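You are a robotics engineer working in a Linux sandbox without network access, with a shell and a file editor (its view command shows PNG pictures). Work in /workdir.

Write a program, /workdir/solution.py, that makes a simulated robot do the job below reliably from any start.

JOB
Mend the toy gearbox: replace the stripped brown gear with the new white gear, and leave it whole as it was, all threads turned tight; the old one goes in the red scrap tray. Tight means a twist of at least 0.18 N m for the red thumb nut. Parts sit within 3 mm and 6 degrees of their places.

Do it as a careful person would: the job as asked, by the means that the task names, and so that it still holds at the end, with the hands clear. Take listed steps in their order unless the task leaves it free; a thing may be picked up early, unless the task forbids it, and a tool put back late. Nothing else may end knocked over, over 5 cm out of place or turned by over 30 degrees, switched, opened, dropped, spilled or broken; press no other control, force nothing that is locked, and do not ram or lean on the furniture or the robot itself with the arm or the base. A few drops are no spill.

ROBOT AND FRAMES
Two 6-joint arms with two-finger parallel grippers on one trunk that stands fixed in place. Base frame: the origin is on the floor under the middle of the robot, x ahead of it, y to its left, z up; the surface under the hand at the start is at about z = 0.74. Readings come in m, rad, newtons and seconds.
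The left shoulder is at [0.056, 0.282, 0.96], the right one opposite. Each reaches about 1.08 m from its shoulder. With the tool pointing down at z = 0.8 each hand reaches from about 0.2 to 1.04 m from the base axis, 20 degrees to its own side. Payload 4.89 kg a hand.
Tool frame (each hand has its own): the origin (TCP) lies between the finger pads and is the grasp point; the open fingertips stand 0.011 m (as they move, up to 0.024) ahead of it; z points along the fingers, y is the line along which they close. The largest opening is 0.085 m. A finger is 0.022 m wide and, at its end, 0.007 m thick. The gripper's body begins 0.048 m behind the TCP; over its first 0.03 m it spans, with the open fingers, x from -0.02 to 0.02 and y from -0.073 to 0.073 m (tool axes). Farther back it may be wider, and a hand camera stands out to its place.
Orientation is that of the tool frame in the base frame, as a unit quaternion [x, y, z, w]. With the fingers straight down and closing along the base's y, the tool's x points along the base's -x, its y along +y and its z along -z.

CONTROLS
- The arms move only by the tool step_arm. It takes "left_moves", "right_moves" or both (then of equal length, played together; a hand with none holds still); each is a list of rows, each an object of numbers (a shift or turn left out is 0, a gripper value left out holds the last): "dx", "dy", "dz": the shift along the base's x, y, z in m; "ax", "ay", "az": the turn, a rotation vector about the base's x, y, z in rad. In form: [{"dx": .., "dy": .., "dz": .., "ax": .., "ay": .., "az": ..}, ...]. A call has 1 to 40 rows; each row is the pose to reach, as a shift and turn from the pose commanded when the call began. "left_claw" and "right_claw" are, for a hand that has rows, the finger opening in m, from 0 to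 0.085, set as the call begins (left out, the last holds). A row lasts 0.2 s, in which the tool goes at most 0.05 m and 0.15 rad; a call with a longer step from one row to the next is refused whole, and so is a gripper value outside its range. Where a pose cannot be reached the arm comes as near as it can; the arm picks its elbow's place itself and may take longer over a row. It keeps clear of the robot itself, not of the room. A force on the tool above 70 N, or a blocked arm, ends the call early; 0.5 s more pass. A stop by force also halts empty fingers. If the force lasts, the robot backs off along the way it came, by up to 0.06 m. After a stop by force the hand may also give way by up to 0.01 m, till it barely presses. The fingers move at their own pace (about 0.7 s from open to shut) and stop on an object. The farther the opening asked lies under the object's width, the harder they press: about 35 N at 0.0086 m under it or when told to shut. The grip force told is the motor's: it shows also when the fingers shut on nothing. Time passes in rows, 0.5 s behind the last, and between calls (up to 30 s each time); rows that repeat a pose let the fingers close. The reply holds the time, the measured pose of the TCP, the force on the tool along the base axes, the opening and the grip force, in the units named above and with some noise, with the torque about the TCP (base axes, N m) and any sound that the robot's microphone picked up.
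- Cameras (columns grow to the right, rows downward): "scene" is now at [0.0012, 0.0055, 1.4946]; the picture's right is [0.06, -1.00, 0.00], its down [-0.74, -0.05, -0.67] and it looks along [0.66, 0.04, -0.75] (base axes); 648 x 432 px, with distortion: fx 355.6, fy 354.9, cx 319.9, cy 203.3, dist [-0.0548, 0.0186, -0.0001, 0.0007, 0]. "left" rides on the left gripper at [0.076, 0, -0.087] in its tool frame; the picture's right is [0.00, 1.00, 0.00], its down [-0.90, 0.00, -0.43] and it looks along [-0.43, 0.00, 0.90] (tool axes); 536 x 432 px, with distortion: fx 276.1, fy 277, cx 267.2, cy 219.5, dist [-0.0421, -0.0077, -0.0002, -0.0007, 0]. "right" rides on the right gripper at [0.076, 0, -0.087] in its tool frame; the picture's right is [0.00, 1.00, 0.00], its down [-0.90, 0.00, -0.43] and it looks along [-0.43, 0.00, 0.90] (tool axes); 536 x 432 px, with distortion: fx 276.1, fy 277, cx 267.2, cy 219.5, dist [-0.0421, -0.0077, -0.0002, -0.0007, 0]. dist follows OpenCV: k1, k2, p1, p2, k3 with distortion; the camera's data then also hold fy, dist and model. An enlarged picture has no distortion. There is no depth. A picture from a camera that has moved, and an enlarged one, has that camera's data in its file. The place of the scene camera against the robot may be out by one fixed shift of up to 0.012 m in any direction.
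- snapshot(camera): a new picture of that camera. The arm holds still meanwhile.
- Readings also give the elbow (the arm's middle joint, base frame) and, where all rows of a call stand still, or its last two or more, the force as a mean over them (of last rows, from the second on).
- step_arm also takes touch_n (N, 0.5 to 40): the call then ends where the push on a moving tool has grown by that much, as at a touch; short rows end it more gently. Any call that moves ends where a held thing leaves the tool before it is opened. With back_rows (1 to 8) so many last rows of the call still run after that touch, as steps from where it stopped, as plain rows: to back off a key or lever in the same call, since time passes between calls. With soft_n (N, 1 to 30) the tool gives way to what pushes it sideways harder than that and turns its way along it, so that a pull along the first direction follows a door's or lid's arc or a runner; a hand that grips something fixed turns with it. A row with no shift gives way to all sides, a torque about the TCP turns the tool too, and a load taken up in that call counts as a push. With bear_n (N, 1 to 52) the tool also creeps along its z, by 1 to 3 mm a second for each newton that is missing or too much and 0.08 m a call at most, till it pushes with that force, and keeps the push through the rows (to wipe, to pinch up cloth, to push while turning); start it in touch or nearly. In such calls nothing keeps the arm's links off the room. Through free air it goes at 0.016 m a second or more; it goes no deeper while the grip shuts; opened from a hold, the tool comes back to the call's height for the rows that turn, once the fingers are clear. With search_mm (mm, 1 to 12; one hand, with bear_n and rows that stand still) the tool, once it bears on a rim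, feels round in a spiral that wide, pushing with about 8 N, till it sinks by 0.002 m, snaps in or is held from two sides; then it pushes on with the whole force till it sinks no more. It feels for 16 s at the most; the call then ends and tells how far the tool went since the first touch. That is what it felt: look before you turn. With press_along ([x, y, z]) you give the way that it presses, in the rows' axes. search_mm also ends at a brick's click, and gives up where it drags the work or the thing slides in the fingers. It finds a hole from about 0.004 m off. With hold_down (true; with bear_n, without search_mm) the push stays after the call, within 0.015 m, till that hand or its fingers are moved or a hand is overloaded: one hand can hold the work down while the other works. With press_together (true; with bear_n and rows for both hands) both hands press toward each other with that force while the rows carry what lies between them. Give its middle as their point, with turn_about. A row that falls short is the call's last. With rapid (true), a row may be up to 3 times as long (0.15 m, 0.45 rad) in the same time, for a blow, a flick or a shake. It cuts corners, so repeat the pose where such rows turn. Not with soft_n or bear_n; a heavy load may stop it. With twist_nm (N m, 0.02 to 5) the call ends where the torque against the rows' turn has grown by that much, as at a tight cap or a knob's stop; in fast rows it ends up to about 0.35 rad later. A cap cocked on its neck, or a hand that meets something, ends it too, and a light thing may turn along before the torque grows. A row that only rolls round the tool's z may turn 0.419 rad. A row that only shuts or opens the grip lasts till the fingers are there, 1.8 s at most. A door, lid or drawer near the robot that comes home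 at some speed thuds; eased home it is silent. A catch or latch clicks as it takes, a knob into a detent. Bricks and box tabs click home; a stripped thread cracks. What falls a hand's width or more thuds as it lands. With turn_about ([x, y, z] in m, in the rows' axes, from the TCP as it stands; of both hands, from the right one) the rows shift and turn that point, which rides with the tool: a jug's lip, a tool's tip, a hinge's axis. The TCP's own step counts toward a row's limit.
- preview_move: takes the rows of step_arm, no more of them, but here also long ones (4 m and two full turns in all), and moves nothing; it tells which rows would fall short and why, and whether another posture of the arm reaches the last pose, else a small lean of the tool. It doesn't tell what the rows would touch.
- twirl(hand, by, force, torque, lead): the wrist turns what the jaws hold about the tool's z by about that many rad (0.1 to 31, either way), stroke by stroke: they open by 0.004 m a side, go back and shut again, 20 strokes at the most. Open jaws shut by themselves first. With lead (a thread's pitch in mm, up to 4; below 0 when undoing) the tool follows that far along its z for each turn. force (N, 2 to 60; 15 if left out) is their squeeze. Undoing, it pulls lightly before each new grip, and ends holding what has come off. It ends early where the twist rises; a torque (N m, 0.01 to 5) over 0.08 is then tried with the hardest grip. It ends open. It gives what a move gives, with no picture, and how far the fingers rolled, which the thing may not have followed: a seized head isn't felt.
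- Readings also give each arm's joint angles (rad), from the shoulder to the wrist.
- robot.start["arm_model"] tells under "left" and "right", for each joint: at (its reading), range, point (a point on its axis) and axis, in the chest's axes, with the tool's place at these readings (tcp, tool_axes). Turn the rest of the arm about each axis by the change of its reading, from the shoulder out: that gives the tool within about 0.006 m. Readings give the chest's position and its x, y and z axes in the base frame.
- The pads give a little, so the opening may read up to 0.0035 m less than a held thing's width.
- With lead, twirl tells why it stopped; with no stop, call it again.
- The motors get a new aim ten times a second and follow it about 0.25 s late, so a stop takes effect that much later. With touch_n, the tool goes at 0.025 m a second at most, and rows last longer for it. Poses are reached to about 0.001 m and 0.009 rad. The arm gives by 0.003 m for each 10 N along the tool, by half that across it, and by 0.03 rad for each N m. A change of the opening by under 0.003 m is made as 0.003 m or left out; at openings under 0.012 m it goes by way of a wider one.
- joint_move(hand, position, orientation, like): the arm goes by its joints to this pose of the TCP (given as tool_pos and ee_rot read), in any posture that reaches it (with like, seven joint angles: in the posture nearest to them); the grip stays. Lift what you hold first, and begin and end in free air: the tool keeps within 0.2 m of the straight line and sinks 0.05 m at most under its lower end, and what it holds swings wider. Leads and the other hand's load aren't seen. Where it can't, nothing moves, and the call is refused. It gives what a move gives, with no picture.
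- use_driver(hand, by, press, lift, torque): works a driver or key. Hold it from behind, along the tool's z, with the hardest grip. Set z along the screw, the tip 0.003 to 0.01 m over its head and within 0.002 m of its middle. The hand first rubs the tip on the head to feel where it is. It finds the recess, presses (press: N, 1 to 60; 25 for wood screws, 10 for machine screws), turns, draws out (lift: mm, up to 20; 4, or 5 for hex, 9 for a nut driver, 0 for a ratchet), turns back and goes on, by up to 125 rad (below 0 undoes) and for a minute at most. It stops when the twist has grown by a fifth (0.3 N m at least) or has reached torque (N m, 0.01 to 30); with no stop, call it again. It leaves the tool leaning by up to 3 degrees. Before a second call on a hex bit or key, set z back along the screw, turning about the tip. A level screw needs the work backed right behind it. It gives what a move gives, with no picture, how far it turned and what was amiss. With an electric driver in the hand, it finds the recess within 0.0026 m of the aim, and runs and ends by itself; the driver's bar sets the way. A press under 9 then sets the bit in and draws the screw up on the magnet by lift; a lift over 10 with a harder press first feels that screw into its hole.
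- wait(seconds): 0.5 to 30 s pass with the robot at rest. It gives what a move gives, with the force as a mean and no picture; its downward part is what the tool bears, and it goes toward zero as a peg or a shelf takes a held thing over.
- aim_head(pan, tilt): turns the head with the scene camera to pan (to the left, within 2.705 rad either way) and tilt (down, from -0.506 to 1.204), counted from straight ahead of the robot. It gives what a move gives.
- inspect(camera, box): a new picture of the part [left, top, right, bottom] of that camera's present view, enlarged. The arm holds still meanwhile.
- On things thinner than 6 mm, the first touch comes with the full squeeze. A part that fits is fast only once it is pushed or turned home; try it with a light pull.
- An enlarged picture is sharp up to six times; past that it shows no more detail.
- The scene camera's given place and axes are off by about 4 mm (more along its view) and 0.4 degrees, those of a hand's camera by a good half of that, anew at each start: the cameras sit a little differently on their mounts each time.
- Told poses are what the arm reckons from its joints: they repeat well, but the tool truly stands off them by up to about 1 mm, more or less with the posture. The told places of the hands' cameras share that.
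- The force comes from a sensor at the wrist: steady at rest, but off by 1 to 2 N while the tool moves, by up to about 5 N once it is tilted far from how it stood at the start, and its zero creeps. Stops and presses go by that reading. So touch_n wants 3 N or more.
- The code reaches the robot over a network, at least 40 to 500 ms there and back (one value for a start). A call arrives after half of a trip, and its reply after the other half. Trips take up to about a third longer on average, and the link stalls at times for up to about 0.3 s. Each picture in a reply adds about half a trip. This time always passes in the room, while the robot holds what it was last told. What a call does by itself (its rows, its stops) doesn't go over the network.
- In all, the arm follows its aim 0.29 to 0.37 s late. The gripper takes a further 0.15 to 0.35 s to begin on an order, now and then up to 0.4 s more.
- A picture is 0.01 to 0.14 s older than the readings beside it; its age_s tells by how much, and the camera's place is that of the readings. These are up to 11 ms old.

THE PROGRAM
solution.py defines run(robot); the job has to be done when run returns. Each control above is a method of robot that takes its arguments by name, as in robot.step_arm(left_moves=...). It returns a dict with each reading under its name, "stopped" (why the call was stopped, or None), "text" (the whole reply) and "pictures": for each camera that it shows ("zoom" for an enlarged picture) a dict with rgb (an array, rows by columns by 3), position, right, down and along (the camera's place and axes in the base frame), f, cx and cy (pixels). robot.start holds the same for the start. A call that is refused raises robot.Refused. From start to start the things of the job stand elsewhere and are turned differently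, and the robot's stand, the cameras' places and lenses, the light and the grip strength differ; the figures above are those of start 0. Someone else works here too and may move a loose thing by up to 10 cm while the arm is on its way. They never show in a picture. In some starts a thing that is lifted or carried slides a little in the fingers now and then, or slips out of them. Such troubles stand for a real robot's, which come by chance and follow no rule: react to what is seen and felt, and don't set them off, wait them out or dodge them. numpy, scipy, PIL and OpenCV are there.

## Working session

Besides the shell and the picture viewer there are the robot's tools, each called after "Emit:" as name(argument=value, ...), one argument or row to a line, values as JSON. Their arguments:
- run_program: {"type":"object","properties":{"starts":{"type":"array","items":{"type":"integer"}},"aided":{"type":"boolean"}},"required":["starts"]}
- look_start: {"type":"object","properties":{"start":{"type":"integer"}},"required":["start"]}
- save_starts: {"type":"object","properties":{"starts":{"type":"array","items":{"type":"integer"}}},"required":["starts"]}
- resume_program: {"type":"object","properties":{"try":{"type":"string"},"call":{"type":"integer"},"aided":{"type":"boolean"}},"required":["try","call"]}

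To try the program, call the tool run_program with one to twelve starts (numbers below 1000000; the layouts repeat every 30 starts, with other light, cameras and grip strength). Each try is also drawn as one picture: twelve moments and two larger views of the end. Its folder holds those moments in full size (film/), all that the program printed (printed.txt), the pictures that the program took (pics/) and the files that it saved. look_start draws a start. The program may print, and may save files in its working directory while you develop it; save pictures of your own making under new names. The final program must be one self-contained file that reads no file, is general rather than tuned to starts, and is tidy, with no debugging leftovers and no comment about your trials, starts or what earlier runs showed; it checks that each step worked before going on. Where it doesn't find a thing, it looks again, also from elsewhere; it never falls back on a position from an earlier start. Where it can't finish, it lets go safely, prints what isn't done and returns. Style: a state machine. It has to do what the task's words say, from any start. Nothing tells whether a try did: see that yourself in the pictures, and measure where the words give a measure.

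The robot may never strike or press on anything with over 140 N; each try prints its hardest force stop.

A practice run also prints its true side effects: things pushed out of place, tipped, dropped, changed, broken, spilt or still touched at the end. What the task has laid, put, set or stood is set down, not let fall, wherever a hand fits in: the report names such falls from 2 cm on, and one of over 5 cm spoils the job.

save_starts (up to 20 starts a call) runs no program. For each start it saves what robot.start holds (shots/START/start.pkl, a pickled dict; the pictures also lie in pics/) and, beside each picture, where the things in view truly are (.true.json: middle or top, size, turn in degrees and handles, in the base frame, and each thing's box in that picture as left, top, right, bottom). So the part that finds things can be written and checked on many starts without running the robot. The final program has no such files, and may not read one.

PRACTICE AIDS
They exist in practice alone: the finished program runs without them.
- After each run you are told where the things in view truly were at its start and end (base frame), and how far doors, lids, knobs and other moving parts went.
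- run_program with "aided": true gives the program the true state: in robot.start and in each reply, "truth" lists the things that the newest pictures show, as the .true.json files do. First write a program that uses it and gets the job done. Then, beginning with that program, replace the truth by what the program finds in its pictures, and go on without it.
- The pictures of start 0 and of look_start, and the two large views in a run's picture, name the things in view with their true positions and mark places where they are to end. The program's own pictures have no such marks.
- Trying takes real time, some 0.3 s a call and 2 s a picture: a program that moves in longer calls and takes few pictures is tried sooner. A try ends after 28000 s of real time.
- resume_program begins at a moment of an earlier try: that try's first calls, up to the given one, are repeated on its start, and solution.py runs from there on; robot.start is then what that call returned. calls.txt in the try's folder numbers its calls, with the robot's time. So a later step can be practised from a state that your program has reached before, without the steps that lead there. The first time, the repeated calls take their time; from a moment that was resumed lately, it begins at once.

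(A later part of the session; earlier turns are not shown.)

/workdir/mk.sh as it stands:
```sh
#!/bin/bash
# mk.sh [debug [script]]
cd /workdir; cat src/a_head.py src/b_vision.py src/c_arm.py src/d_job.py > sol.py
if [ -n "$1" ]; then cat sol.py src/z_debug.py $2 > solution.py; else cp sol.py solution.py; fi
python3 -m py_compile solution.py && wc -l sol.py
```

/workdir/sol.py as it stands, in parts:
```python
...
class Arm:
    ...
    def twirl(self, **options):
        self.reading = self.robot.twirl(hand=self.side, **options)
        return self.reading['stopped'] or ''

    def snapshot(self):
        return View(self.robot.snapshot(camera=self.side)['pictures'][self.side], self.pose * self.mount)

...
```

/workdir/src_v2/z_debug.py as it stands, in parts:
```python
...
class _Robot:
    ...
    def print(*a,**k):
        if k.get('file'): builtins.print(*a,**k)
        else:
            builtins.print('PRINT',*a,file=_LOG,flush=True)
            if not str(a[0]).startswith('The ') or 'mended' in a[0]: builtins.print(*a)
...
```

Emit:
run_program(
  starts=[120,121,122,123,124,125,126,127,128,129],
)

```text
start 120: the program ran to its end; ended at 727 s after 210 calls; force stops 0; side effects: none; picture: runs/033_start120/film.png
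truly, at the start (base frame, m): gearbox case middle [0.722, 0.02, 0.776], turned -90.0 degrees; new white gear middle [0.615, 0.086, 0.751], turned 137.0 degrees; orange gear middle [0.722, -0.009, 0.759], turned -90.0 degrees; green gear middle [0.722, -0.042, 0.762], turned -90.0 degrees; blue gear middle [0.722, 0.02, 0.768], turned -90.0 degrees; clear bridge middle [0.722, 0.02, 0.791], turned -90.0 degrees; red thumb nut middle [0.722, 0.02, 0.803], turned -90.0 degrees; stripped brown gear middle [0.722, 0.053, 0.763], turned -90.0 degrees; scrap tray top [0.59, 0.222, 0.744], turned -88.0 degrees; red lamp lens middle [0.587, -0.355, 0.747], turned -90.0 degrees; red scrap tray middle [0.59, 0.222, 0.752], turned -88.0 degrees; green power button middle [0.587, -0.41, 0.752], turned -90.0 degrees; circuit board middle [0.702, -0.345, 0.748], turned 0.0 degrees; handset case middle [0.597, -0.53, 0.748], turned -90.0 degrees
truly, at the end (base frame, m): gearbox case middle [0.722, 0.02, 0.776], turned -90.0 degrees; new white gear middle [0.722, 0.054, 0.763], turned 137.0 degrees; orange gear middle [0.722, -0.008, 0.759], turned -90.0 degrees; green gear middle [0.722, -0.041, 0.762], turned -90.0 degrees; blue gear middle [0.722, 0.02, 0.768], turned -85.0 degrees; clear bridge middle [0.722, 0.02, 0.791], turned -90.0 degrees; red thumb nut middle [0.722, 0.02, 0.803], turned 73.0 degrees; stripped brown gear middle [0.59, 0.222, 0.755], turned -90.0 degrees; scrap tray top [0.59, 0.222, 0.744], turned -88.0 degrees; red scrap tray middle [0.59, 0.222, 0.752], turned -88.0 degrees; gearbox leaflet middle [0.996, -0.08, 0.873], turned -82.0 degrees; circuit board middle [0.702, -0.345, 0.748], turned 0.0 degrees
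The red thumb nut is laid aside.
The clear bridge is laid aside.
The blue gear is laid aside.
The stripped brown gear is in the scrap tray.
The new white gear is mounted.
Trying again: the fingers missed the blue gear.
The blue gear is mounted.
The clear bridge is mounted.
The red thumb nut is mounted.
The stripped brown gear is in the scrap tray.
The gearbox is mended.

start 121: the program ran to its end; ended at 720 s after 192 calls; force stops 0; side effects: none; picture: runs/033_start121/film.png
truly, at the start (base frame, m): gearbox case middle [0.722, -0.13, 0.776], turned -90.0 degrees; new white gear middle [0.852, -0.161, 0.751], turned -9.0 degrees; orange gear middle [0.722, -0.159, 0.759], turned -90.0 degrees; green gear middle [0.722, -0.192, 0.762], turned -90.0 degrees; blue gear middle [0.722, -0.13, 0.768], turned -90.0 degrees; clear bridge middle [0.722, -0.13, 0.791], turned -90.0 degrees; red thumb nut middle [0.722, -0.13, 0.803], turned -90.0 degrees; stripped brown gear middle [0.722, -0.097, 0.763], turned -90.0 degrees; scrap tray top [0.708, 0.065, 0.744], turned -80.0 degrees; red lamp lens middle [0.587, -0.505, 0.747], turned -90.0 degrees; red scrap tray middle [0.708, 0.065, 0.752], turned -80.0 degrees; circuit board middle [0.702, -0.495, 0.748], turned 0.0 degrees; green power button middle [0.587, -0.56, 0.752], turned -90.0 degrees
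truly, at the end (base frame, m): gearbox case middle [0.722, -0.13, 0.776], turned -90.0 degrees; new white gear middle [0.722, -0.096, 0.763], turned -99.0 degrees; orange gear middle [0.722, -0.158, 0.759], turned -90.0 degrees; green gear middle [0.722, -0.191, 0.762], turned -90.0 degrees; blue gear middle [0.722, -0.13, 0.768], turned -90.0 degrees; clear bridge middle [0.721, -0.13, 0.791], turned -90.0 degrees; red thumb nut middle [0.722, -0.13, 0.803], turned 67.0 degrees; stripped brown gear middle [0.709, 0.066, 0.755], turned -90.0 degrees; scrap tray top [0.708, 0.065, 0.744], turned -80.0 degrees; red scrap tray middle [0.708, 0.065, 0.752], turned -80.0 degrees; gearbox leaflet middle [1.049, -0.098, 0.873], turned -82.0 degrees; circuit board middle [0.702, -0.495, 0.748], turned 0.0 degrees
The red thumb nut is laid aside.
The clear bridge is laid aside.
The blue gear is laid aside.
The stripped brown gear is in the scrap tray.
The new white gear is mounted.
The blue gear is mounted.
The clear bridge is mounted.
The red thumb nut is mounted.
The stripped brown gear is in the scrap tray.
The gearbox is mended.

start 122: the program ran to its end; ended at 688 s after 193 calls; force stops 0; side effects: none; picture: runs/033_start122/film.png
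truly, at the start (base frame, m): gearbox case middle [0.772, 0.02, 0.776], turned -90.0 degrees; new white gear middle [0.727, -0.169, 0.751], turned -167.0 degrees; orange gear middle [0.772, -0.009, 0.759], turned -90.0 degrees; green gear middle [0.772, -0.042, 0.762], turned -90.0 degrees; blue gear middle [0.772, 0.02, 0.768], turned -90.0 degrees; clear bridge middle [0.772, 0.02, 0.791], turned -90.0 degrees; red thumb nut middle [0.772, 0.02, 0.803], turned -90.0 degrees; stripped brown gear middle [0.772, 0.053, 0.763], turned -90.0 degrees; scrap tray top [0.671, 0.21, 0.744], turned -68.0 degrees; red scrap tray middle [0.671, 0.21, 0.752], turned -68.0 degrees; red lamp lens middle [0.637, -0.355, 0.747], turned -90.0 degrees; green power button middle [0.637, -0.41, 0.752], turned -90.0 degrees; circuit board middle [0.752, -0.345, 0.748], turned 0.0 degrees
truly, at the end (base frame, m): gearbox case middle [0.772, 0.02, 0.776], turned -90.0 degrees; new white gear middle [0.771, 0.053, 0.763], turned -158.0 degrees; orange gear middle [0.772, -0.009, 0.759], turned -89.0 degrees; green gear middle [0.773, -0.042, 0.762], turned -90.0 degrees; blue gear middle [0.771, 0.02, 0.768], turned -90.0 degrees; clear bridge middle [0.772, 0.02, 0.791], turned -90.0 degrees; red thumb nut middle [0.772, 0.02, 0.803], turned 75.0 degrees; stripped brown gear middle [0.671, 0.211, 0.755], turned -99.0 degrees; scrap tray top [0.671, 0.21, 0.744], turned -68.0 degrees; red scrap tray middle [0.671, 0.21, 0.752], turned -68.0 degrees; gearbox leaflet middle [1.066, -0.024, 0.873], turned -75.0 degrees; circuit board middle [0.752, -0.345, 0.748], turned 0.0 degrees
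The red thumb nut is laid aside.
The clear bridge is laid aside.
The blue gear is laid aside.
The stripped brown gear is in the scrap tray.
The new white gear is mounted.
The blue gear is mounted.
The clear bridge is mounted.
The red thumb nut is mounted.
The stripped brown gear is in the scrap tray.
The gearbox is mended.

start 123: the program ran to its end; ended at 681 s after 192 calls; force stops 0; side effects: none; picture: runs/033_start123/film.png
truly, at the start (base frame, m): gearbox case middle [0.722, -0.13, 0.776], turned -90.0 degrees; new white gear middle [0.642, -0.178, 0.751], turned 13.0 degrees; orange gear middle [0.722, -0.158, 0.759], turned -90.0 degrees; green gear middle [0.722, -0.191, 0.762], turned -90.0 degrees; blue gear middle [0.722, -0.13, 0.768], turned -90.0 degrees; clear bridge middle [0.722, -0.13, 0.791], turned -90.0 degrees; red thumb nut middle [0.722, -0.13, 0.803], turned -90.0 degrees; stripped brown gear middle [0.722, -0.096, 0.763], turned -90.0 degrees; scrap tray top [0.604, 0.02, 0.744], turned -87.0 degrees; red lamp lens middle [0.587, -0.505, 0.747], turned -90.0 degrees; circuit board middle [0.702, -0.495, 0.748], turned 0.0 degrees; green power button middle [0.587, -0.56, 0.752], turned -90.0 degrees; red scrap tray middle [0.604, 0.02, 0.752], turned -87.0 degrees; handset case middle [0.597, -0.68, 0.748], turned -90.0 degrees
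truly, at the end (base frame, m): gearbox case middle [0.722, -0.129, 0.776], turned -90.0 degrees; new white gear middle [0.721, -0.096, 0.763], turned 15.0 degrees; orange gear middle [0.722, -0.158, 0.759], turned -89.0 degrees; green gear middle [0.722, -0.191, 0.762], turned -89.0 degrees; blue gear middle [0.722, -0.129, 0.768], turned -88.0 degrees; clear bridge middle [0.722, -0.129, 0.791], turned -90.0 degrees; red thumb nut middle [0.722, -0.129, 0.803], turned 57.0 degrees; stripped brown gear middle [0.603, 0.02, 0.755], turned -90.0 degrees; scrap tray top [0.604, 0.02, 0.744], turned -87.0 degrees; red scrap tray middle [0.604, 0.02, 0.752], turned -87.0 degrees; gearbox leaflet middle [0.973, -0.136, 0.873], turned -103.0 degrees; circuit board middle [0.702, -0.495, 0.748], turned 0.0 degrees
The red thumb nut is laid aside.
The clear bridge is laid aside.
The blue gear is laid aside.
The stripped brown gear is in the scrap tray.
The new white gear is mounted.
The blue gear is mounted.
The clear bridge is mounted.
The red thumb nut is mounted.
The stripped brown gear is in the scrap tray.
The gearbox is mended.

start 124: the program ran to its end; ended at 694 s after 192 calls; force stops 0; side effects: none; picture: runs/033_start124/film.png
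truly, at the start (base frame, m): gearbox case middle [0.672, -0.13, 0.776], turned -90.0 degrees; new white gear middle [0.762, -0.188, 0.751], turned -118.0 degrees; orange gear middle [0.672, -0.159, 0.759], turned -90.0 degrees; green gear middle [0.672, -0.192, 0.762], turned -90.0 degrees; blue gear middle [0.672, -0.13, 0.768], turned -90.0 degrees; clear bridge middle [0.672, -0.13, 0.791], turned -90.0 degrees; red thumb nut middle [0.672, -0.13, 0.803], turned -90.0 degrees; stripped brown gear middle [0.672, -0.097, 0.763], turned -90.0 degrees; scrap tray top [0.537, -0.01, 0.744], turned -62.0 degrees; red scrap tray middle [0.537, -0.01, 0.752], turned -62.0 degrees; red lamp lens middle [0.537, -0.505, 0.747], turned -90.0 degrees; circuit board middle [0.652, -0.495, 0.748], turned 0.0 degrees; green power button middle [0.537, -0.56, 0.752], turned -90.0 degrees
truly, at the end (base frame, m): gearbox case middle [0.672, -0.13, 0.776], turned -90.0 degrees; new white gear middle [0.672, -0.097, 0.763], turned 153.0 degrees; orange gear middle [0.672, -0.159, 0.759], turned -89.0 degrees; green gear middle [0.672, -0.192, 0.762], turned -89.0 degrees; blue gear middle [0.672, -0.131, 0.768], turned -91.0 degrees; clear bridge middle [0.672, -0.13, 0.791], turned -90.0 degrees; red thumb nut middle [0.672, -0.13, 0.803], turned 77.0 degrees; stripped brown gear middle [0.536, -0.01, 0.755], turned -89.0 degrees; scrap tray top [0.537, -0.01, 0.744], turned -62.0 degrees; red scrap tray middle [0.537, -0.01, 0.752], turned -62.0 degrees; gearbox leaflet middle [0.958, -0.202, 0.873], turned -101.0 degrees; circuit board middle [0.652, -0.495, 0.748], turned 0.0 degrees
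The red thumb nut is laid aside.
The clear bridge is laid aside.
The blue gear is laid aside.
The stripped brown gear is in the scrap tray.
The new white gear is mounted.
The blue gear is mounted.
The clear bridge is mounted.
The red thumb nut is mounted.
The stripped brown gear is in the scrap tray.
The gearbox is mended.

start 125: the program ran to its end; ended at 698 s after 192 calls; force stops 0; side effects: none; picture: runs/033_start125/film.png
truly, at the start (base frame, m): gearbox case middle [0.872, -0.03, 0.776], turned -90.0 degrees; new white gear middle [0.806, -0.238, 0.751], turned -180.0 degrees; orange gear middle [0.872, -0.058, 0.759], turned -90.0 degrees; green gear middle [0.872, -0.091, 0.762], turned -90.0 degrees; blue gear middle [0.872, -0.03, 0.768], turned -90.0 degrees; clear bridge middle [0.872, -0.03, 0.791], turned -90.0 degrees; red thumb nut middle [0.872, -0.03, 0.803], turned -90.0 degrees; stripped brown gear middle [0.872, 0.004, 0.763], turned -90.0 degrees; scrap tray top [0.971, 0.005, 0.744], turned -179.0 degrees; red lamp lens middle [0.737, -0.405, 0.747], turned -90.0 degrees; green power button middle [0.737, -0.46, 0.752], turned -90.0 degrees; circuit board middle [0.852, -0.395, 0.748], turned 0.0 degrees; handset case middle [0.747, -0.58, 0.748], turned -90.0 degrees
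truly, at the end (base frame, m): gearbox case middle [0.872, -0.03, 0.776], turned -90.0 degrees; new white gear middle [0.872, 0.003, 0.763], turned -179.0 degrees; orange gear middle [0.872, -0.059, 0.759], turned -90.0 degrees; green gear middle [0.872, -0.092, 0.762], turned -90.0 degrees; blue gear middle [0.872, -0.03, 0.768], turned -90.0 degrees; clear bridge middle [0.872, -0.03, 0.791], turned -90.0 degrees; red thumb nut middle [0.872, -0.03, 0.803], turned 72.0 degrees; stripped brown gear middle [0.966, 0.002, 0.755], turned 25.0 degrees; scrap tray top [0.971, 0.005, 0.744], turned -179.0 degrees; red scrap tray middle [0.971, 0.005, 0.752], turned -179.0 degrees; gearbox leaflet middle [1.191, 0.009, 0.873], turned -82.0 degrees; circuit board middle [0.852, -0.395, 0.748], turned 0.0 degrees
The red thumb nut is laid aside.
The clear bridge is laid aside.
The blue gear is laid aside.
The stripped brown gear is in the scrap tray.
The new white gear is mounted.
The blue gear is mounted.
The clear bridge is mounted.
The red thumb nut is mounted.
The stripped brown gear is in the scrap tray.
The gearbox is mended.

start 126: the program ran to its end; ended at 712 s after 192 calls; force stops 0; side effects: none; picture: runs/033_start126/film.png
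truly, at the start (base frame, m): gearbox case middle [0.722, -0.13, 0.776], turned -90.0 degrees; new white gear middle [0.813, -0.142, 0.751], turned 97.0 degrees; orange gear middle [0.722, -0.158, 0.759], turned -90.0 degrees; green gear middle [0.722, -0.191, 0.762], turned -90.0 degrees; blue gear middle [0.722, -0.13, 0.768], turned -90.0 degrees; clear bridge middle [0.722, -0.13, 0.791], turned -90.0 degrees; red thumb nut middle [0.722, -0.13, 0.803], turned -90.0 degrees; stripped brown gear middle [0.722, -0.096, 0.763], turned -90.0 degrees; scrap tray top [0.603, -0.013, 0.744], turned -119.0 degrees; red scrap tray middle [0.603, -0.013, 0.752], turned -119.0 degrees; red lamp lens middle [0.587, -0.505, 0.747], turned -90.0 degrees; circuit board middle [0.702, -0.495, 0.748], turned 0.0 degrees; green power button middle [0.587, -0.56, 0.752], turned -90.0 degrees; handset case middle [0.597, -0.68, 0.748], turned -90.0 degrees
truly, at the end (base frame, m): gearbox case middle [0.722, -0.13, 0.776], turned -90.0 degrees; new white gear middle [0.722, -0.096, 0.763], turned 8.0 degrees; orange gear middle [0.722, -0.158, 0.759], turned -89.0 degrees; green gear middle [0.723, -0.192, 0.762], turned -89.0 degrees; blue gear middle [0.722, -0.13, 0.768], turned -90.0 degrees; clear bridge middle [0.722, -0.13, 0.791], turned -90.0 degrees; red thumb nut middle [0.722, -0.13, 0.803], turned 74.0 degrees; stripped brown gear middle [0.603, -0.012, 0.755], turned -89.0 degrees; scrap tray top [0.603, -0.013, 0.744], turned -119.0 degrees; red scrap tray middle [0.603, -0.013, 0.752], turned -119.0 degrees; gearbox leaflet middle [0.985, -0.218, 0.873], turned -100.0 degrees; circuit board middle [0.702, -0.495, 0.748], turned 0.0 degrees
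The red thumb nut is laid aside.
The clear bridge is laid aside.
The blue gear is laid aside.
The stripped brown gear is in the scrap tray.
The new white gear is mounted.
The blue gear is mounted.
The clear bridge is mounted.
The red thumb nut is mounted.
The stripped brown gear is in the scrap tray.
The gearbox is mended.

start 127: the program ran to its end; ended at 701 s after 192 calls; force stops 0; side effects: none; picture: runs/033_start127/film.png
truly, at the start (base frame, m): gearbox case middle [0.822, -0.13, 0.776], turned -90.0 degrees; new white gear middle [0.757, -0.325, 0.751], turned -96.0 degrees; orange gear middle [0.822, -0.158, 0.759], turned -90.0 degrees; green gear middle [0.822, -0.191, 0.762], turned -90.0 degrees; blue gear middle [0.822, -0.13, 0.768], turned -90.0 degrees; clear bridge middle [0.822, -0.13, 0.791], turned -90.0 degrees; red thumb nut middle [0.822, -0.13, 0.803], turned -90.0 degrees; stripped brown gear middle [0.822, -0.096, 0.763], turned -90.0 degrees; scrap tray top [0.704, -0.024, 0.744], turned -117.0 degrees; red lamp lens middle [0.687, -0.505, 0.747], turned -90.0 degrees; green power button middle [0.687, -0.56, 0.752], turned -90.0 degrees; circuit board middle [0.802, -0.495, 0.748], turned 0.0 degrees; red scrap tray middle [0.704, -0.024, 0.752], turned -117.0 degrees; gearbox leaflet middle [1.004, -0.21, 0.873], turned -91.0 degrees; handset case middle [0.697, -0.68, 0.748], turned -90.0 degrees
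truly, at the end (base frame, m): gearbox case middle [0.822, -0.13, 0.776], turned -90.0 degrees; new white gear middle [0.822, -0.097, 0.763], turned -95.0 degrees; orange gear middle [0.822, -0.159, 0.759], turned -89.0 degrees; green gear middle [0.823, -0.192, 0.762], turned -90.0 degrees; blue gear middle [0.822, -0.13, 0.768], turned -89.0 degrees; clear bridge middle [0.822, -0.13, 0.791], turned -90.0 degrees; red thumb nut middle [0.822, -0.13, 0.803], turned 71.0 degrees; stripped brown gear middle [0.704, -0.023, 0.755], turned -90.0 degrees; scrap tray top [0.704, -0.024, 0.744], turned -117.0 degrees; red scrap tray middle [0.704, -0.024, 0.752], turned -117.0 degrees; gearbox leaflet middle [1.004, -0.21, 0.873], turned -91.0 degrees; circuit board middle [0.802, -0.495, 0.748], turned 0.0 degrees
The red thumb nut is laid aside.
The clear bridge is laid aside.
The blue gear is laid aside.
The stripped brown gear is in the scrap tray.
The new white gear is mounted.
The blue gear is mounted.
The clear bridge is mounted.
The red thumb nut is mounted.
The stripped brown gear is in the scrap tray.
The gearbox is mended.

start 128: the program ran to its end; ended at 756 s after 193 calls; force stops 0; side effects: none; picture: runs/033_start128/film.png
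truly, at the start (base frame, m): gearbox case middle [0.772, -0.08, 0.776], turned -90.0 degrees; new white gear middle [0.676, -0.313, 0.751], turned -125.0 degrees; orange gear middle [0.772, -0.109, 0.759], turned -90.0 degrees; green gear middle [0.772, -0.142, 0.762], turned -90.0 degrees; blue gear middle [0.772, -0.08, 0.768], turned -90.0 degrees; clear bridge middle [0.772, -0.08, 0.791], turned -90.0 degrees; red thumb nut middle [0.772, -0.08, 0.803], turned -90.0 degrees; stripped brown gear middle [0.772, -0.047, 0.763], turned -90.0 degrees; scrap tray top [0.628, 0.018, 0.744], turned -87.0 degrees; red lamp lens middle [0.637, -0.455, 0.747], turned -90.0 degrees; red scrap tray middle [0.628, 0.018, 0.752], turned -87.0 degrees; green power button middle [0.637, -0.51, 0.752], turned -90.0 degrees; circuit board middle [0.752, -0.445, 0.748], turned 0.0 degrees
truly, at the end (base frame, m): gearbox case middle [0.772, -0.08, 0.776], turned -90.0 degrees; new white gear middle [0.772, -0.046, 0.763], turned -123.0 degrees; orange gear middle [0.772, -0.108, 0.759], turned -89.0 degrees; green gear middle [0.773, -0.142, 0.762], turned -89.0 degrees; blue gear middle [0.772, -0.08, 0.768], turned -90.0 degrees; clear bridge middle [0.772, -0.08, 0.791], turned -89.0 degrees; red thumb nut middle [0.772, -0.08, 0.803], turned 70.0 degrees; stripped brown gear middle [0.629, 0.018, 0.755], turned -90.0 degrees; scrap tray top [0.628, 0.018, 0.744], turned -87.0 degrees; red scrap tray middle [0.628, 0.018, 0.752], turned -87.0 degrees; gearbox leaflet middle [0.996, -0.091, 0.873], turned -101.0 degrees; circuit board middle [0.752, -0.445, 0.748], turned 0.0 degrees
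The red thumb nut is laid aside.
The clear bridge is laid aside.
The blue gear is laid aside.
The stripped brown gear is in the scrap tray.
The new white gear is mounted.
The blue gear is mounted.
The clear bridge is mounted.
The red thumb nut is mounted.
The stripped brown gear is in the scrap tray.
The gearbox is mended.

start 129: the program ran to its end; ended at 767 s after 194 calls; force stops 0; side effects: none; picture: runs/033_start129/film.png
truly, at the start (base frame, m): gearbox case middle [0.722, -0.13, 0.776], turned -90.0 degrees; new white gear middle [0.727, 0.042, 0.751], turned 163.0 degrees; orange gear middle [0.722, -0.158, 0.759], turned -90.0 degrees; green gear middle [0.722, -0.191, 0.762], turned -90.0 degrees; blue gear middle [0.722, -0.13, 0.768], turned -90.0 degrees; clear bridge middle [0.722, -0.13, 0.791], turned -90.0 degrees; red thumb nut middle [0.722, -0.13, 0.803], turned -90.0 degrees; stripped brown gear middle [0.722, -0.096, 0.763], turned -90.0 degrees; scrap tray top [0.601, -0.191, 0.744], turned 84.0 degrees; circuit board middle [0.702, -0.495, 0.748], turned 0.0 degrees; red lamp lens middle [0.587, -0.505, 0.747], turned -90.0 degrees; green power button middle [0.587, -0.56, 0.752], turned -90.0 degrees; red scrap tray middle [0.601, -0.191, 0.752], turned 84.0 degrees; gearbox leaflet middle [0.977, -0.222, 0.873], turned -83.0 degrees; handset cover middle [0.827, -0.68, 0.76], turned -90.0 degrees; handset case middle [0.597, -0.68, 0.748], turned -90.0 degrees
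truly, at the end (base frame, m): gearbox case middle [0.722, -0.129, 0.776], turned -90.0 degrees; new white gear middle [0.722, -0.096, 0.763], turned 158.0 degrees; orange gear middle [0.722, -0.158, 0.759], turned -90.0 degrees; green gear middle [0.723, -0.191, 0.762], turned -90.0 degrees; blue gear middle [0.723, -0.129, 0.768], turned -91.0 degrees; clear bridge middle [0.722, -0.129, 0.791], turned -90.0 degrees; red thumb nut middle [0.722, -0.129, 0.803], turned 76.0 degrees; stripped brown gear middle [0.601, -0.19, 0.755], turned -76.0 degrees; scrap tray top [0.601, -0.191, 0.744], turned 84.0 degrees; red scrap tray middle [0.601, -0.191, 0.752], turned 84.0 degrees; gearbox leaflet middle [0.977, -0.222, 0.873], turned -83.0 degrees; circuit board middle [0.702, -0.495, 0.748], turned 0.0 degrees
The red thumb nut is laid aside.
The clear bridge is laid aside.
The blue gear is laid aside.
The stripped brown gear is in the scrap tray.
The new white gear is mounted.
The blue gear is mounted.
The clear bridge is mounted.
The red thumb nut is mounted.
The stripped brown gear is in the scrap tray.
The gearbox is mended.
```

```bash
cd /workdir && cat > ends.py <<'E'
import sys,glob
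from PIL import Image,ImageDraw
ds=sorted(sum([glob.glob('runs/%s*'%p) for p in sys.argv[1:]],[]))
W,H=380,306
im=Image.new('RGB',(W*5,H*2*((len(ds)+4)//5)))
for i,d in enumerate(ds):
    wide=[f for f in sorted(glob.glob(d+'/pics/*_right.png'))][-1]
    z=sorted(glob.glob(d+'/pics/*_zoom.png'))
    for k,f in enumerate((wide,z[-3])):
        p=Image.open(f).convert('RGB')
        if k==0: p=p.crop((60,20,476,355))
        p=p.resize((W,H),Image.LANCZOS);ImageDraw.Draw(p).text((3,3),d[5:]+' '+f.split('/')[-1],fill='yellow')
        im.paste(p,(W*(i%5),H*(2*(i//5)+k)))
im.save('my/ends_%s.png'%sys.argv[1])
E
python3 ends.py 033; tail -12 runs/033_start123/calls.txt; ls runs/033_start123 runs/033_start123/film
```

```text
181 655.5 s twirl
182 656.4 s step_arm
183 669.7 s twirl
184 670.6 s step_arm
185 672.5 s step_arm
186 672.5 s inspect
187 675.0 s step_arm
188 675.0 s inspect
189 676.7 s step_arm
190 676.8 s inspect
191 681.0 s step_arm
192 681.1 s snapshot
runs/033_start123:
calls.txt
film
film.png
pics
printed.txt
solution.py

runs/033_start123/film:
00_0s.png
01_19s.png
02_35s.png
03_95s.png
04_189s.png
05_268s.png
06_299s.png
07_354s.png
08_423s.png
09_504s.png
10_565s.png
11_681s.png
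```

View /workdir/my/ends_033.png

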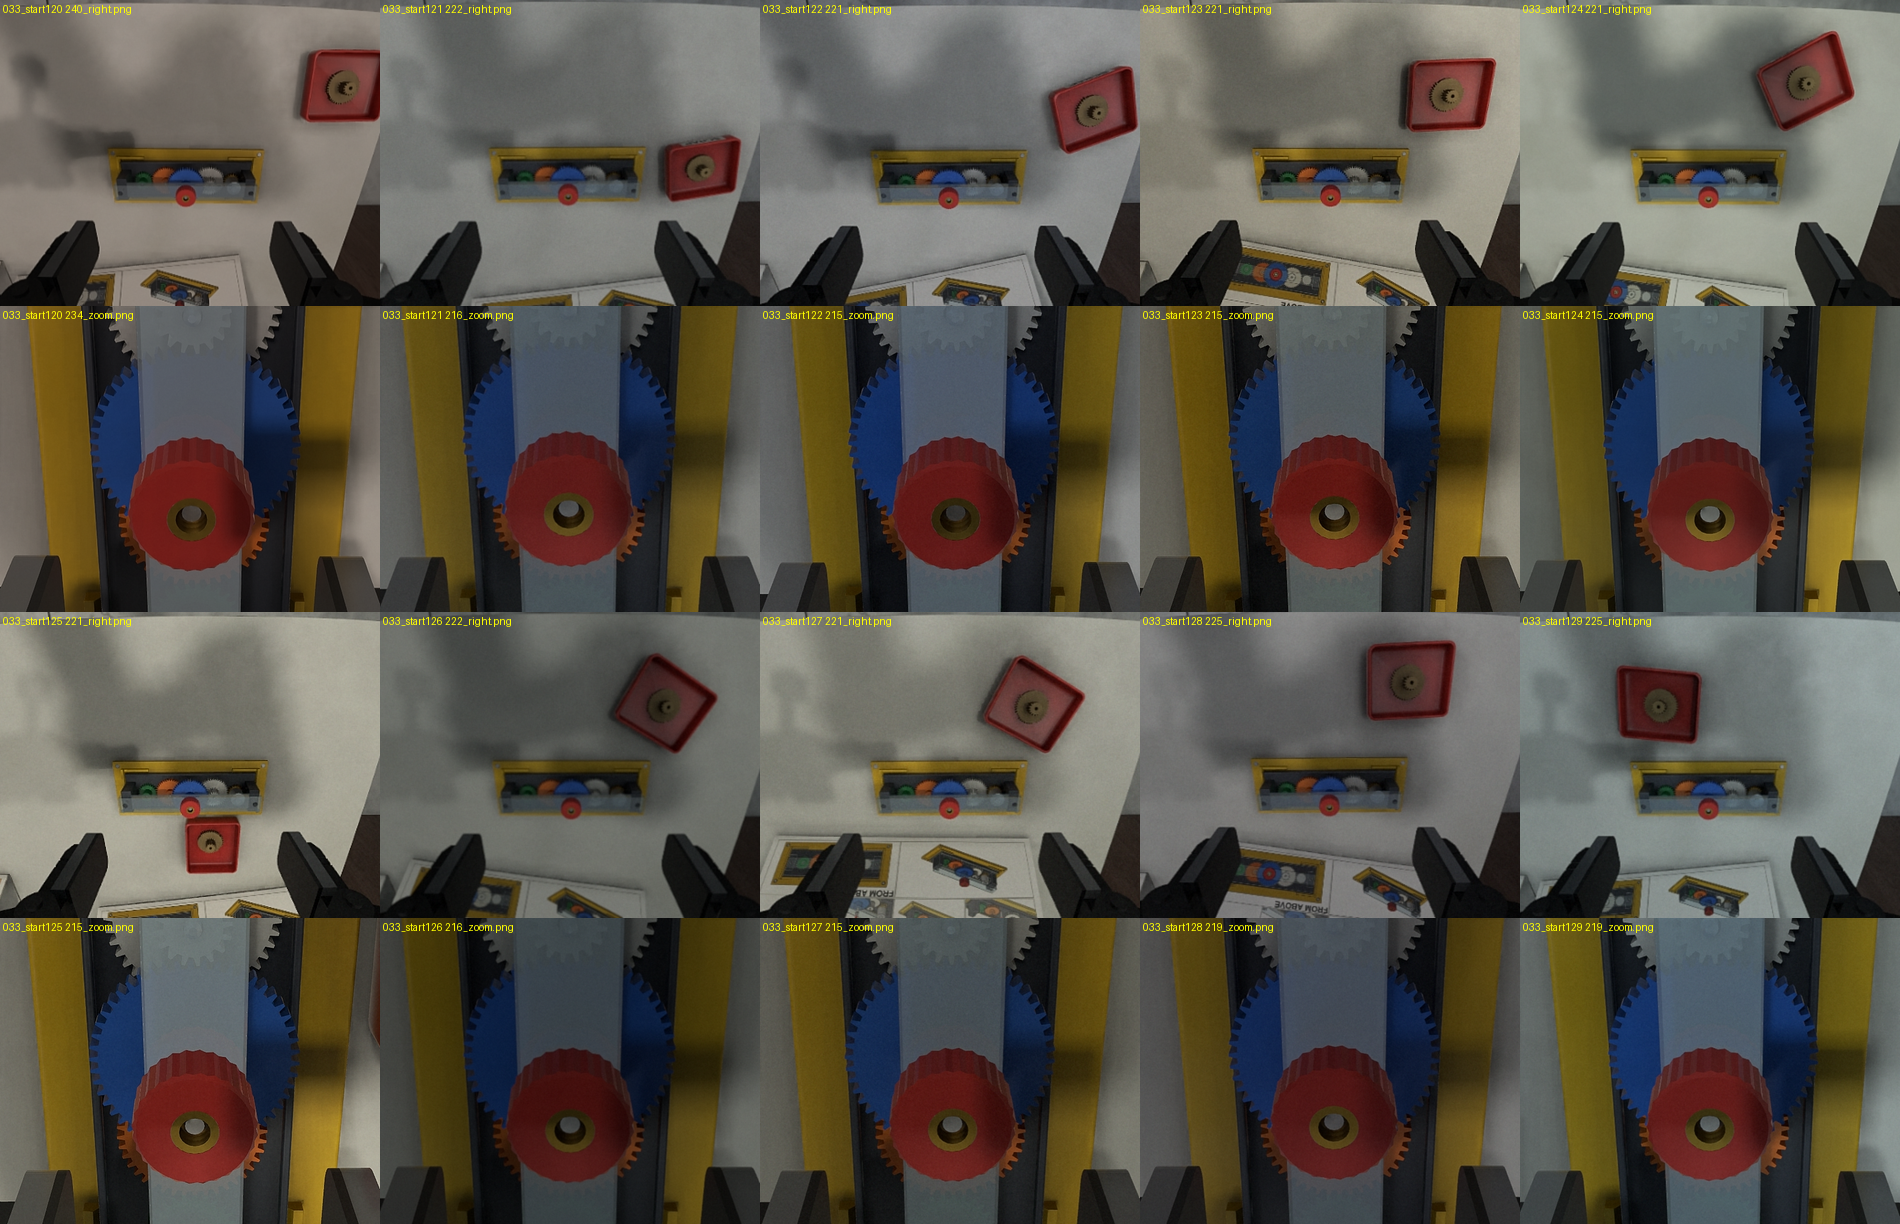

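```bash
cd /workdir && cp solution.py final_v1.py && cat tight.py; grep -n twirl runs/033_start123/calls.txt | tail -8; sed -n 160,170p runs/033_start123/calls.txt
```

```text
# measure the twist that loosens the nut, after the job
def _script(m):
    m.run()
    if m.steps: return
    _NOTES.append(_verdict())
    arm=m.arm
    m.travel(hand_at(m.over(m.gearbox.at,TRAVEL),m.work_yaw),claw=0.04)
    arm.move(m.at_nut());arm.grip(0.0)
    arm.load();z=arm.read('wrist_torque')[2];out=[]
    for k in range(9):
        arm.reading=arm.robot.step_arm(**{arm.side+'_moves':[dict(az=0.015)]*3})
        out.append(round(arm.read('wrist_torque')[2]-z,2))
    arm.grip(0.04);arm.move(arm.pose.nudged(0.05*UP))
    print('loosening twist',out)
42:42 250.2 s twirl
171:171 504.0 s twirl
173:173 534.5 s twirl
175:175 565.1 s twirl
177:177 595.3 s twirl
179:179 625.0 s twirl
181:181 655.5 s twirl
183:183 669.7 s twirl
160 457.4 s inspect
161 459.3 s step_arm
162 462.2 s step_arm
163 464.2 s step_arm
164 466.5 s step_arm
165 466.6 s inspect
166 470.7 s step_arm
167 470.7 s inspect
168 472.1 s step_arm
169 473.8 s step_arm
170 475.0 s step_arm
```

```bash
cd /workdir && cat > solution.py <<'E'
import numpy as np
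def nut(r):
    return [(t['centre'],t['yaw']) for t in r.get('truth') or [] if 'nut' in t['name']]
def run(robot):
    r=robot.start
    print('before',r['right_tool_pos'],nut(robot.snapshot(camera='right')))
    r=robot.twirl(hand='right',by=2*np.pi,force=15,lead=1.0,torque=0.30)
    print('\n'.join(l for l in r['text'].split('\n') if not l.startswith(('left','chest','head'))))
    print('after',nut(robot.snapshot(camera='right')))
    robot.step_arm(right_moves=[{}],right_claw=0.0)
    z=robot.wait(seconds=1.5)['right_wrist_torque'][2]
    out=[]
    for k in range(9):
        r=robot.step_arm(right_moves=[dict(az=0.015)]*3)
        out.append((round(r['right_wrist_torque'][2]-z,2),nut(robot.snapshot(camera='right'))[0][1]))
    print('loosening twist, nut yaw',out)
    robot.step_arm(right_moves=[{}],right_claw=0.04)
E
```

```text
(no output)
```

Emit:
resume_program(
  try="033_start123",
  call=182,
  aided=true,
)

```text
start 123: the program ran to its end; ended at 687 s after 24 calls; force stops 0; side effects: none; picture: runs/034_start123/film.png
truly, at the start (base frame, m): gearbox case middle [0.722, -0.13, 0.776], turned -90.0 degrees; new white gear middle [0.642, -0.178, 0.751], turned 13.0 degrees; orange gear middle [0.722, -0.158, 0.759], turned -90.0 degrees; green gear middle [0.722, -0.191, 0.762], turned -90.0 degrees; blue gear middle [0.722, -0.13, 0.768], turned -90.0 degrees; clear bridge middle [0.722, -0.13, 0.791], turned -90.0 degrees; red thumb nut middle [0.722, -0.13, 0.803], turned -90.0 degrees; stripped brown gear middle [0.722, -0.096, 0.763], turned -90.0 degrees; scrap tray top [0.604, 0.02, 0.744], turned -87.0 degrees; red lamp lens middle [0.587, -0.505, 0.747], turned -90.0 degrees; circuit board middle [0.702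, -0.495, 0.748], turned 0.0 degrees; green power button middle [0.587, -0.56, 0.752], turned -90.0 degrees; red scrap tray middle [0.604, 0.02, 0.752], turned -87.0 degrees; handset case middle [0.597, -0.68, 0.748], turned -90.0 degrees
truly, at the end (base frame, m): gearbox case middle [0.722, -0.129, 0.776], turned -90.0 degrees; new white gear middle [0.721, -0.096, 0.763], turned 15.0 degrees; orange gear middle [0.722, -0.158, 0.759], turned -89.0 degrees; green gear middle [0.722, -0.191, 0.762], turned -89.0 degrees; blue gear middle [0.722, -0.129, 0.768], turned -88.0 degrees; clear bridge middle [0.722, -0.129, 0.791], turned -90.0 degrees; red thumb nut middle [0.722, -0.129, 0.803], turned 64.0 degrees; stripped brown gear middle [0.603, 0.02, 0.755], turned -90.0 degrees; scrap tray top [0.604, 0.02, 0.744], turned -87.0 degrees; red scrap tray middle [0.604, 0.02, 0.752], turned -87.0 degrees; gearbox leaflet middle [0.973, -0.136, 0.873], turned -103.0 degrees
before [0.7219, -0.1295, 0.8239] [([0.722, -0.129, 0.803], 77.0)]
time: 669.8
right_tool_pos: [0.722, -0.1294, 0.824]
right_ee_rot: [0.808, 0.589, 0.006, 0.0]
right_contact_force: [-0.7, 0.4, 0.2]
right_mean force: [-0.37, 0.35, 0.03]
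right_wrist_torque: [-0.06, -0.09, 0.01]
right_grip_width: 0.0381
right_grasp_force: 0.0
right_joint angles: [0.227, 0.719, 0.0, 1.433, 2.162, 1.567, 2.107]
right_elbow: [0.331, -0.35, 1.28]
fingers rolled: 0.14
strokes: 2
stopped: the twist at the wrist rose to the torque asked for
after [([0.722, -0.129, 0.803], 57.0)]
loosening twist, nut yaw [(-0.18, 57.0), (-0.2, 58.0), (-0.23, 58.0), (-0.2, 59.0), (-0.27, 60.0), (-0.22, 61.0), (-0.23, 62.0), (-0.11, 63.0), (-0.17, 63.0)]
```

```bash
cd /workdir && cat > solution.py <<'E'
import numpy as np
def nut(r):
    return [t['yaw'] for t in r.get('truth') or [] if 'nut' in t['name']][0]
def run(robot):
    robot.step_arm(right_moves=[{}],right_claw=0.0)
    z=robot.wait(seconds=1.5)['right_wrist_torque'][2]
    out=[]
    for k in range(30):
        r=robot.step_arm(right_moves=[dict(az=-0.04),dict(az=-0.08)])
        s=[l for l in r['text'].split('\n') if 'sound' in l or 'crack' in l]
        out.append((round(r['right_wrist_torque'][2]-z,2),nut(robot.snapshot(camera='right')),*s))
    print('tightening twist, nut yaw',out)
    robot.step_arm(right_moves=[{}],right_claw=0.04)
E
```

```text
(no output)
```

Emit:
resume_program(
  try="033_start123",
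  call=182,
  aided=true,
)

```text
start 123: the program ran to its end; ended at 697 s after 63 calls; force stops 0; side effects: gearbox bridge is still touched; gearbox nut is still touched; picture: runs/035_start123/film.png
truly, at the start (base frame, m): gearbox case middle [0.722, -0.13, 0.776], turned -90.0 degrees; new white gear middle [0.642, -0.178, 0.751], turned 13.0 degrees; orange gear middle [0.722, -0.158, 0.759], turned -90.0 degrees; green gear middle [0.722, -0.191, 0.762], turned -90.0 degrees; blue gear middle [0.722, -0.13, 0.768], turned -90.0 degrees; clear bridge middle [0.722, -0.13, 0.791], turned -90.0 degrees; red thumb nut middle [0.722, -0.13, 0.803], turned -90.0 degrees; stripped brown gear middle [0.722, -0.096, 0.763], turned -90.0 degrees; scrap tray top [0.604, 0.02, 0.744], turned -87.0 degrees; red lamp lens middle [0.587, -0.505, 0.747], turned -90.0 degrees; circuit board middle [0.702, -0.495, 0.748], turned 0.0 degrees; green power button middle [0.587, -0.56, 0.752], turned -90.0 degrees; red scrap tray middle [0.604, 0.02, 0.752], turned -87.0 degrees; handset case middle [0.597, -0.68, 0.748], turned -90.0 degrees
truly, at the end (base frame, m): gearbox case middle [0.723, -0.134, 0.788], turned -90.0 degrees; new white gear middle [0.723, -0.099, 0.778], turned 15.0 degrees; orange gear middle [0.723, -0.161, 0.767], turned -90.0 degrees; green gear middle [0.723, -0.194, 0.766], turned -90.0 degrees; blue gear middle [0.723, -0.133, 0.78], turned -89.0 degrees; clear bridge middle [0.723, -0.136, 0.802], turned -90.0 degrees; red thumb nut middle [0.723, -0.138, 0.814], turned 38.0 degrees; stripped brown gear middle [0.603, 0.02, 0.755], turned -90.0 degrees; scrap tray top [0.604, 0.02, 0.744], turned -87.0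 degrees; red scrap tray middle [0.604, 0.02, 0.752], turned -87.0 degrees; gearbox leaflet middle [0.973, -0.136, 0.873], turned -103.0 degrees; circuit board middle [0.702, -0.495, 0.748], turned 0.0 degrees
tightening twist, nut yaw [(0.14, 73.0), (0.19, 68.0), (0.25, 64.0), (0.29, 60.0), (0.38, 55.0), (0.43, 51.0), (0.51, 48.0), (0.56, 44.0), (0.64, 41.0), (0.5, 41.0), (0.4, 41.0), (0.33, 41.0), (0.25, 40.0), (0.26, 40.0), (0.46, 40.0), (0.56, 40.0), (0.48, 40.0), (0.41, 39.0), (0.3, 39.0), (0.21, 39.0), (0.18, 39.0), (0.22, 39.0), (0.23, 38.0), (0.35, 38.0), (0.35, 38.0), (0.36, 38.0), (0.3, 38.0), (0.28, 38.0), (0.35, 38.0), (0.31, 38.0)]
```

```bash
cd /workdir && for s in 124 129; do grep twirl runs/033_start$s/calls.txt | tail -2; done; cat > solution.py <<'E'
import numpy as np
def nut(r):
    return [t['yaw'] for t in r.get('truth') or [] if 'nut' in t['name']][0]
def run(robot):
    print('as left',nut(robot.snapshot(camera='right')))
    robot.step_arm(right_moves=[{}],right_claw=0.0)
    z=robot.wait(seconds=1.5)['right_wrist_torque'][2]
    out=[]
    for k in range(9):
        r=robot.step_arm(right_moves=[dict(az=-0.02)]*3)
        out.append((round(r['right_wrist_torque'][2]-z,2),nut(robot.snapshot(camera='right'))))
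    print('zero',z,'tightening twist, nut yaw',out)
    robot.step_arm(right_moves=[{}],right_claw=0.04)
E
```

```text
181 666.5 s twirl
183 681.4 s twirl
183 734.6 s twirl
185 751.3 s twirl
```

Emit:
resume_program(
  try="033_start124",
  call=184,
  aided=true,
)

```text
start 124: the program ran to its end; ended at 702 s after 22 calls; force stops 0; side effects: none; picture: runs/036_start124/film.png
truly, at the start (base frame, m): gearbox case middle [0.672, -0.13, 0.776], turned -90.0 degrees; new white gear middle [0.762, -0.188, 0.751], turned -118.0 degrees; orange gear middle [0.672, -0.159, 0.759], turned -90.0 degrees; green gear middle [0.672, -0.192, 0.762], turned -90.0 degrees; blue gear middle [0.672, -0.13, 0.768], turned -90.0 degrees; clear bridge middle [0.672, -0.13, 0.791], turned -90.0 degrees; red thumb nut middle [0.672, -0.13, 0.803], turned -90.0 degrees; stripped brown gear middle [0.672, -0.097, 0.763], turned -90.0 degrees; scrap tray top [0.537, -0.01, 0.744], turned -62.0 degrees; red scrap tray middle [0.537, -0.01, 0.752], turned -62.0 degrees; red lamp lens middle [0.537, -0.505, 0.747], turned -90.0 degrees; circuit board middle [0.652, -0.495, 0.748], turned 0.0 degrees; green power button middle [0.537, -0.56, 0.752], turned -90.0 degrees
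truly, at the end (base frame, m): gearbox case middle [0.672, -0.13, 0.776], turned -90.0 degrees; new white gear middle [0.672, -0.097, 0.763], turned 152.0 degrees; orange gear middle [0.672, -0.159, 0.759], turned -90.0 degrees; green gear middle [0.671, -0.192, 0.762], turned -90.0 degrees; blue gear middle [0.672, -0.131, 0.768], turned -91.0 degrees; clear bridge middle [0.672, -0.13, 0.791], turned -90.0 degrees; red thumb nut middle [0.672, -0.13, 0.803], turned 70.0 degrees; stripped brown gear middle [0.536, -0.01, 0.755], turned -89.0 degrees; scrap tray top [0.537, -0.01, 0.744], turned -62.0 degrees; red scrap tray middle [0.537, -0.01, 0.752], turned -62.0 degrees; gearbox leaflet middle [0.958, -0.202, 0.873], turned -101.0 degrees; circuit board middle [0.652, -0.495, 0.748], turned 0.0 degrees
as left 77.0
zero -0.02 tightening twist, nut yaw [(0.13, 77.0), (0.28, 76.0), (0.29, 75.0), (0.27, 74.0), (0.31, 73.0), (0.29, 73.0), (0.31, 72.0), (0.34, 71.0), (0.36, 70.0)]
```

Emit:
resume_program(
  try="033_start129",
  call=186,
  aided=true,
)

```text
start 129: the program ran to its end; ended at 781 s after 22 calls; force stops 0; side effects: none; picture: runs/037_start129/film.png
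truly, at the start (base frame, m): gearbox case middle [0.722, -0.13, 0.776], turned -90.0 degrees; new white gear middle [0.727, 0.042, 0.751], turned 163.0 degrees; orange gear middle [0.722, -0.158, 0.759], turned -90.0 degrees; green gear middle [0.722, -0.191, 0.762], turned -90.0 degrees; blue gear middle [0.722, -0.13, 0.768], turned -90.0 degrees; clear bridge middle [0.722, -0.13, 0.791], turned -90.0 degrees; red thumb nut middle [0.722, -0.13, 0.803], turned -90.0 degrees; stripped brown gear middle [0.722, -0.096, 0.763], turned -90.0 degrees; scrap tray top [0.601, -0.191, 0.744], turned 84.0 degrees; circuit board middle [0.702, -0.495, 0.748], turned 0.0 degrees; red lamp lens middle [0.587, -0.505, 0.747], turned -90.0 degrees; green power button middle [0.587, -0.56, 0.752], turned -90.0 degrees; red scrap tray middle [0.601, -0.191, 0.752], turned 84.0 degrees; gearbox leaflet middle [0.977, -0.222, 0.873], turned -83.0 degrees; handset cover middle [0.827, -0.68, 0.76], turned -90.0 degrees; handset case middle [0.597, -0.68, 0.748], turned -90.0 degrees
truly, at the end (base frame, m): gearbox case middle [0.722, -0.129, 0.776], turned -90.0 degrees; new white gear middle [0.723, -0.096, 0.763], turned 157.0 degrees; orange gear middle [0.722, -0.158, 0.759], turned -90.0 degrees; green gear middle [0.722, -0.191, 0.762], turned -90.0 degrees; blue gear middle [0.723, -0.129, 0.768], turned -92.0 degrees; clear bridge middle [0.722, -0.129, 0.791], turned -90.0 degrees; red thumb nut middle [0.722, -0.129, 0.803], turned 69.0 degrees; stripped brown gear middle [0.601, -0.19, 0.755], turned -76.0 degrees; scrap tray top [0.601, -0.191, 0.744], turned 84.0 degrees; red scrap tray middle [0.601, -0.191, 0.752], turned 84.0 degrees; gearbox leaflet middle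 [0.977, -0.222, 0.873], turned -83.0 degrees; circuit board middle [0.702, -0.495, 0.748], turned 0.0 degrees
as left 76.0
zero 0.0 tightening twist, nut yaw [(0.23, 75.0), (0.27, 75.0), (0.3, 74.0), (0.32, 73.0), (0.32, 72.0), (0.32, 72.0), (0.36, 71.0), (0.37, 70.0), (0.38, 69.0)]
```

```bash
cd /workdir && ./mk.sh && cmp solution.py final_v1.py && md5sum solution.py
```

```text
1314 sol.py
7f03096baac1446fd8f469aeeb561e31  solution.py
```

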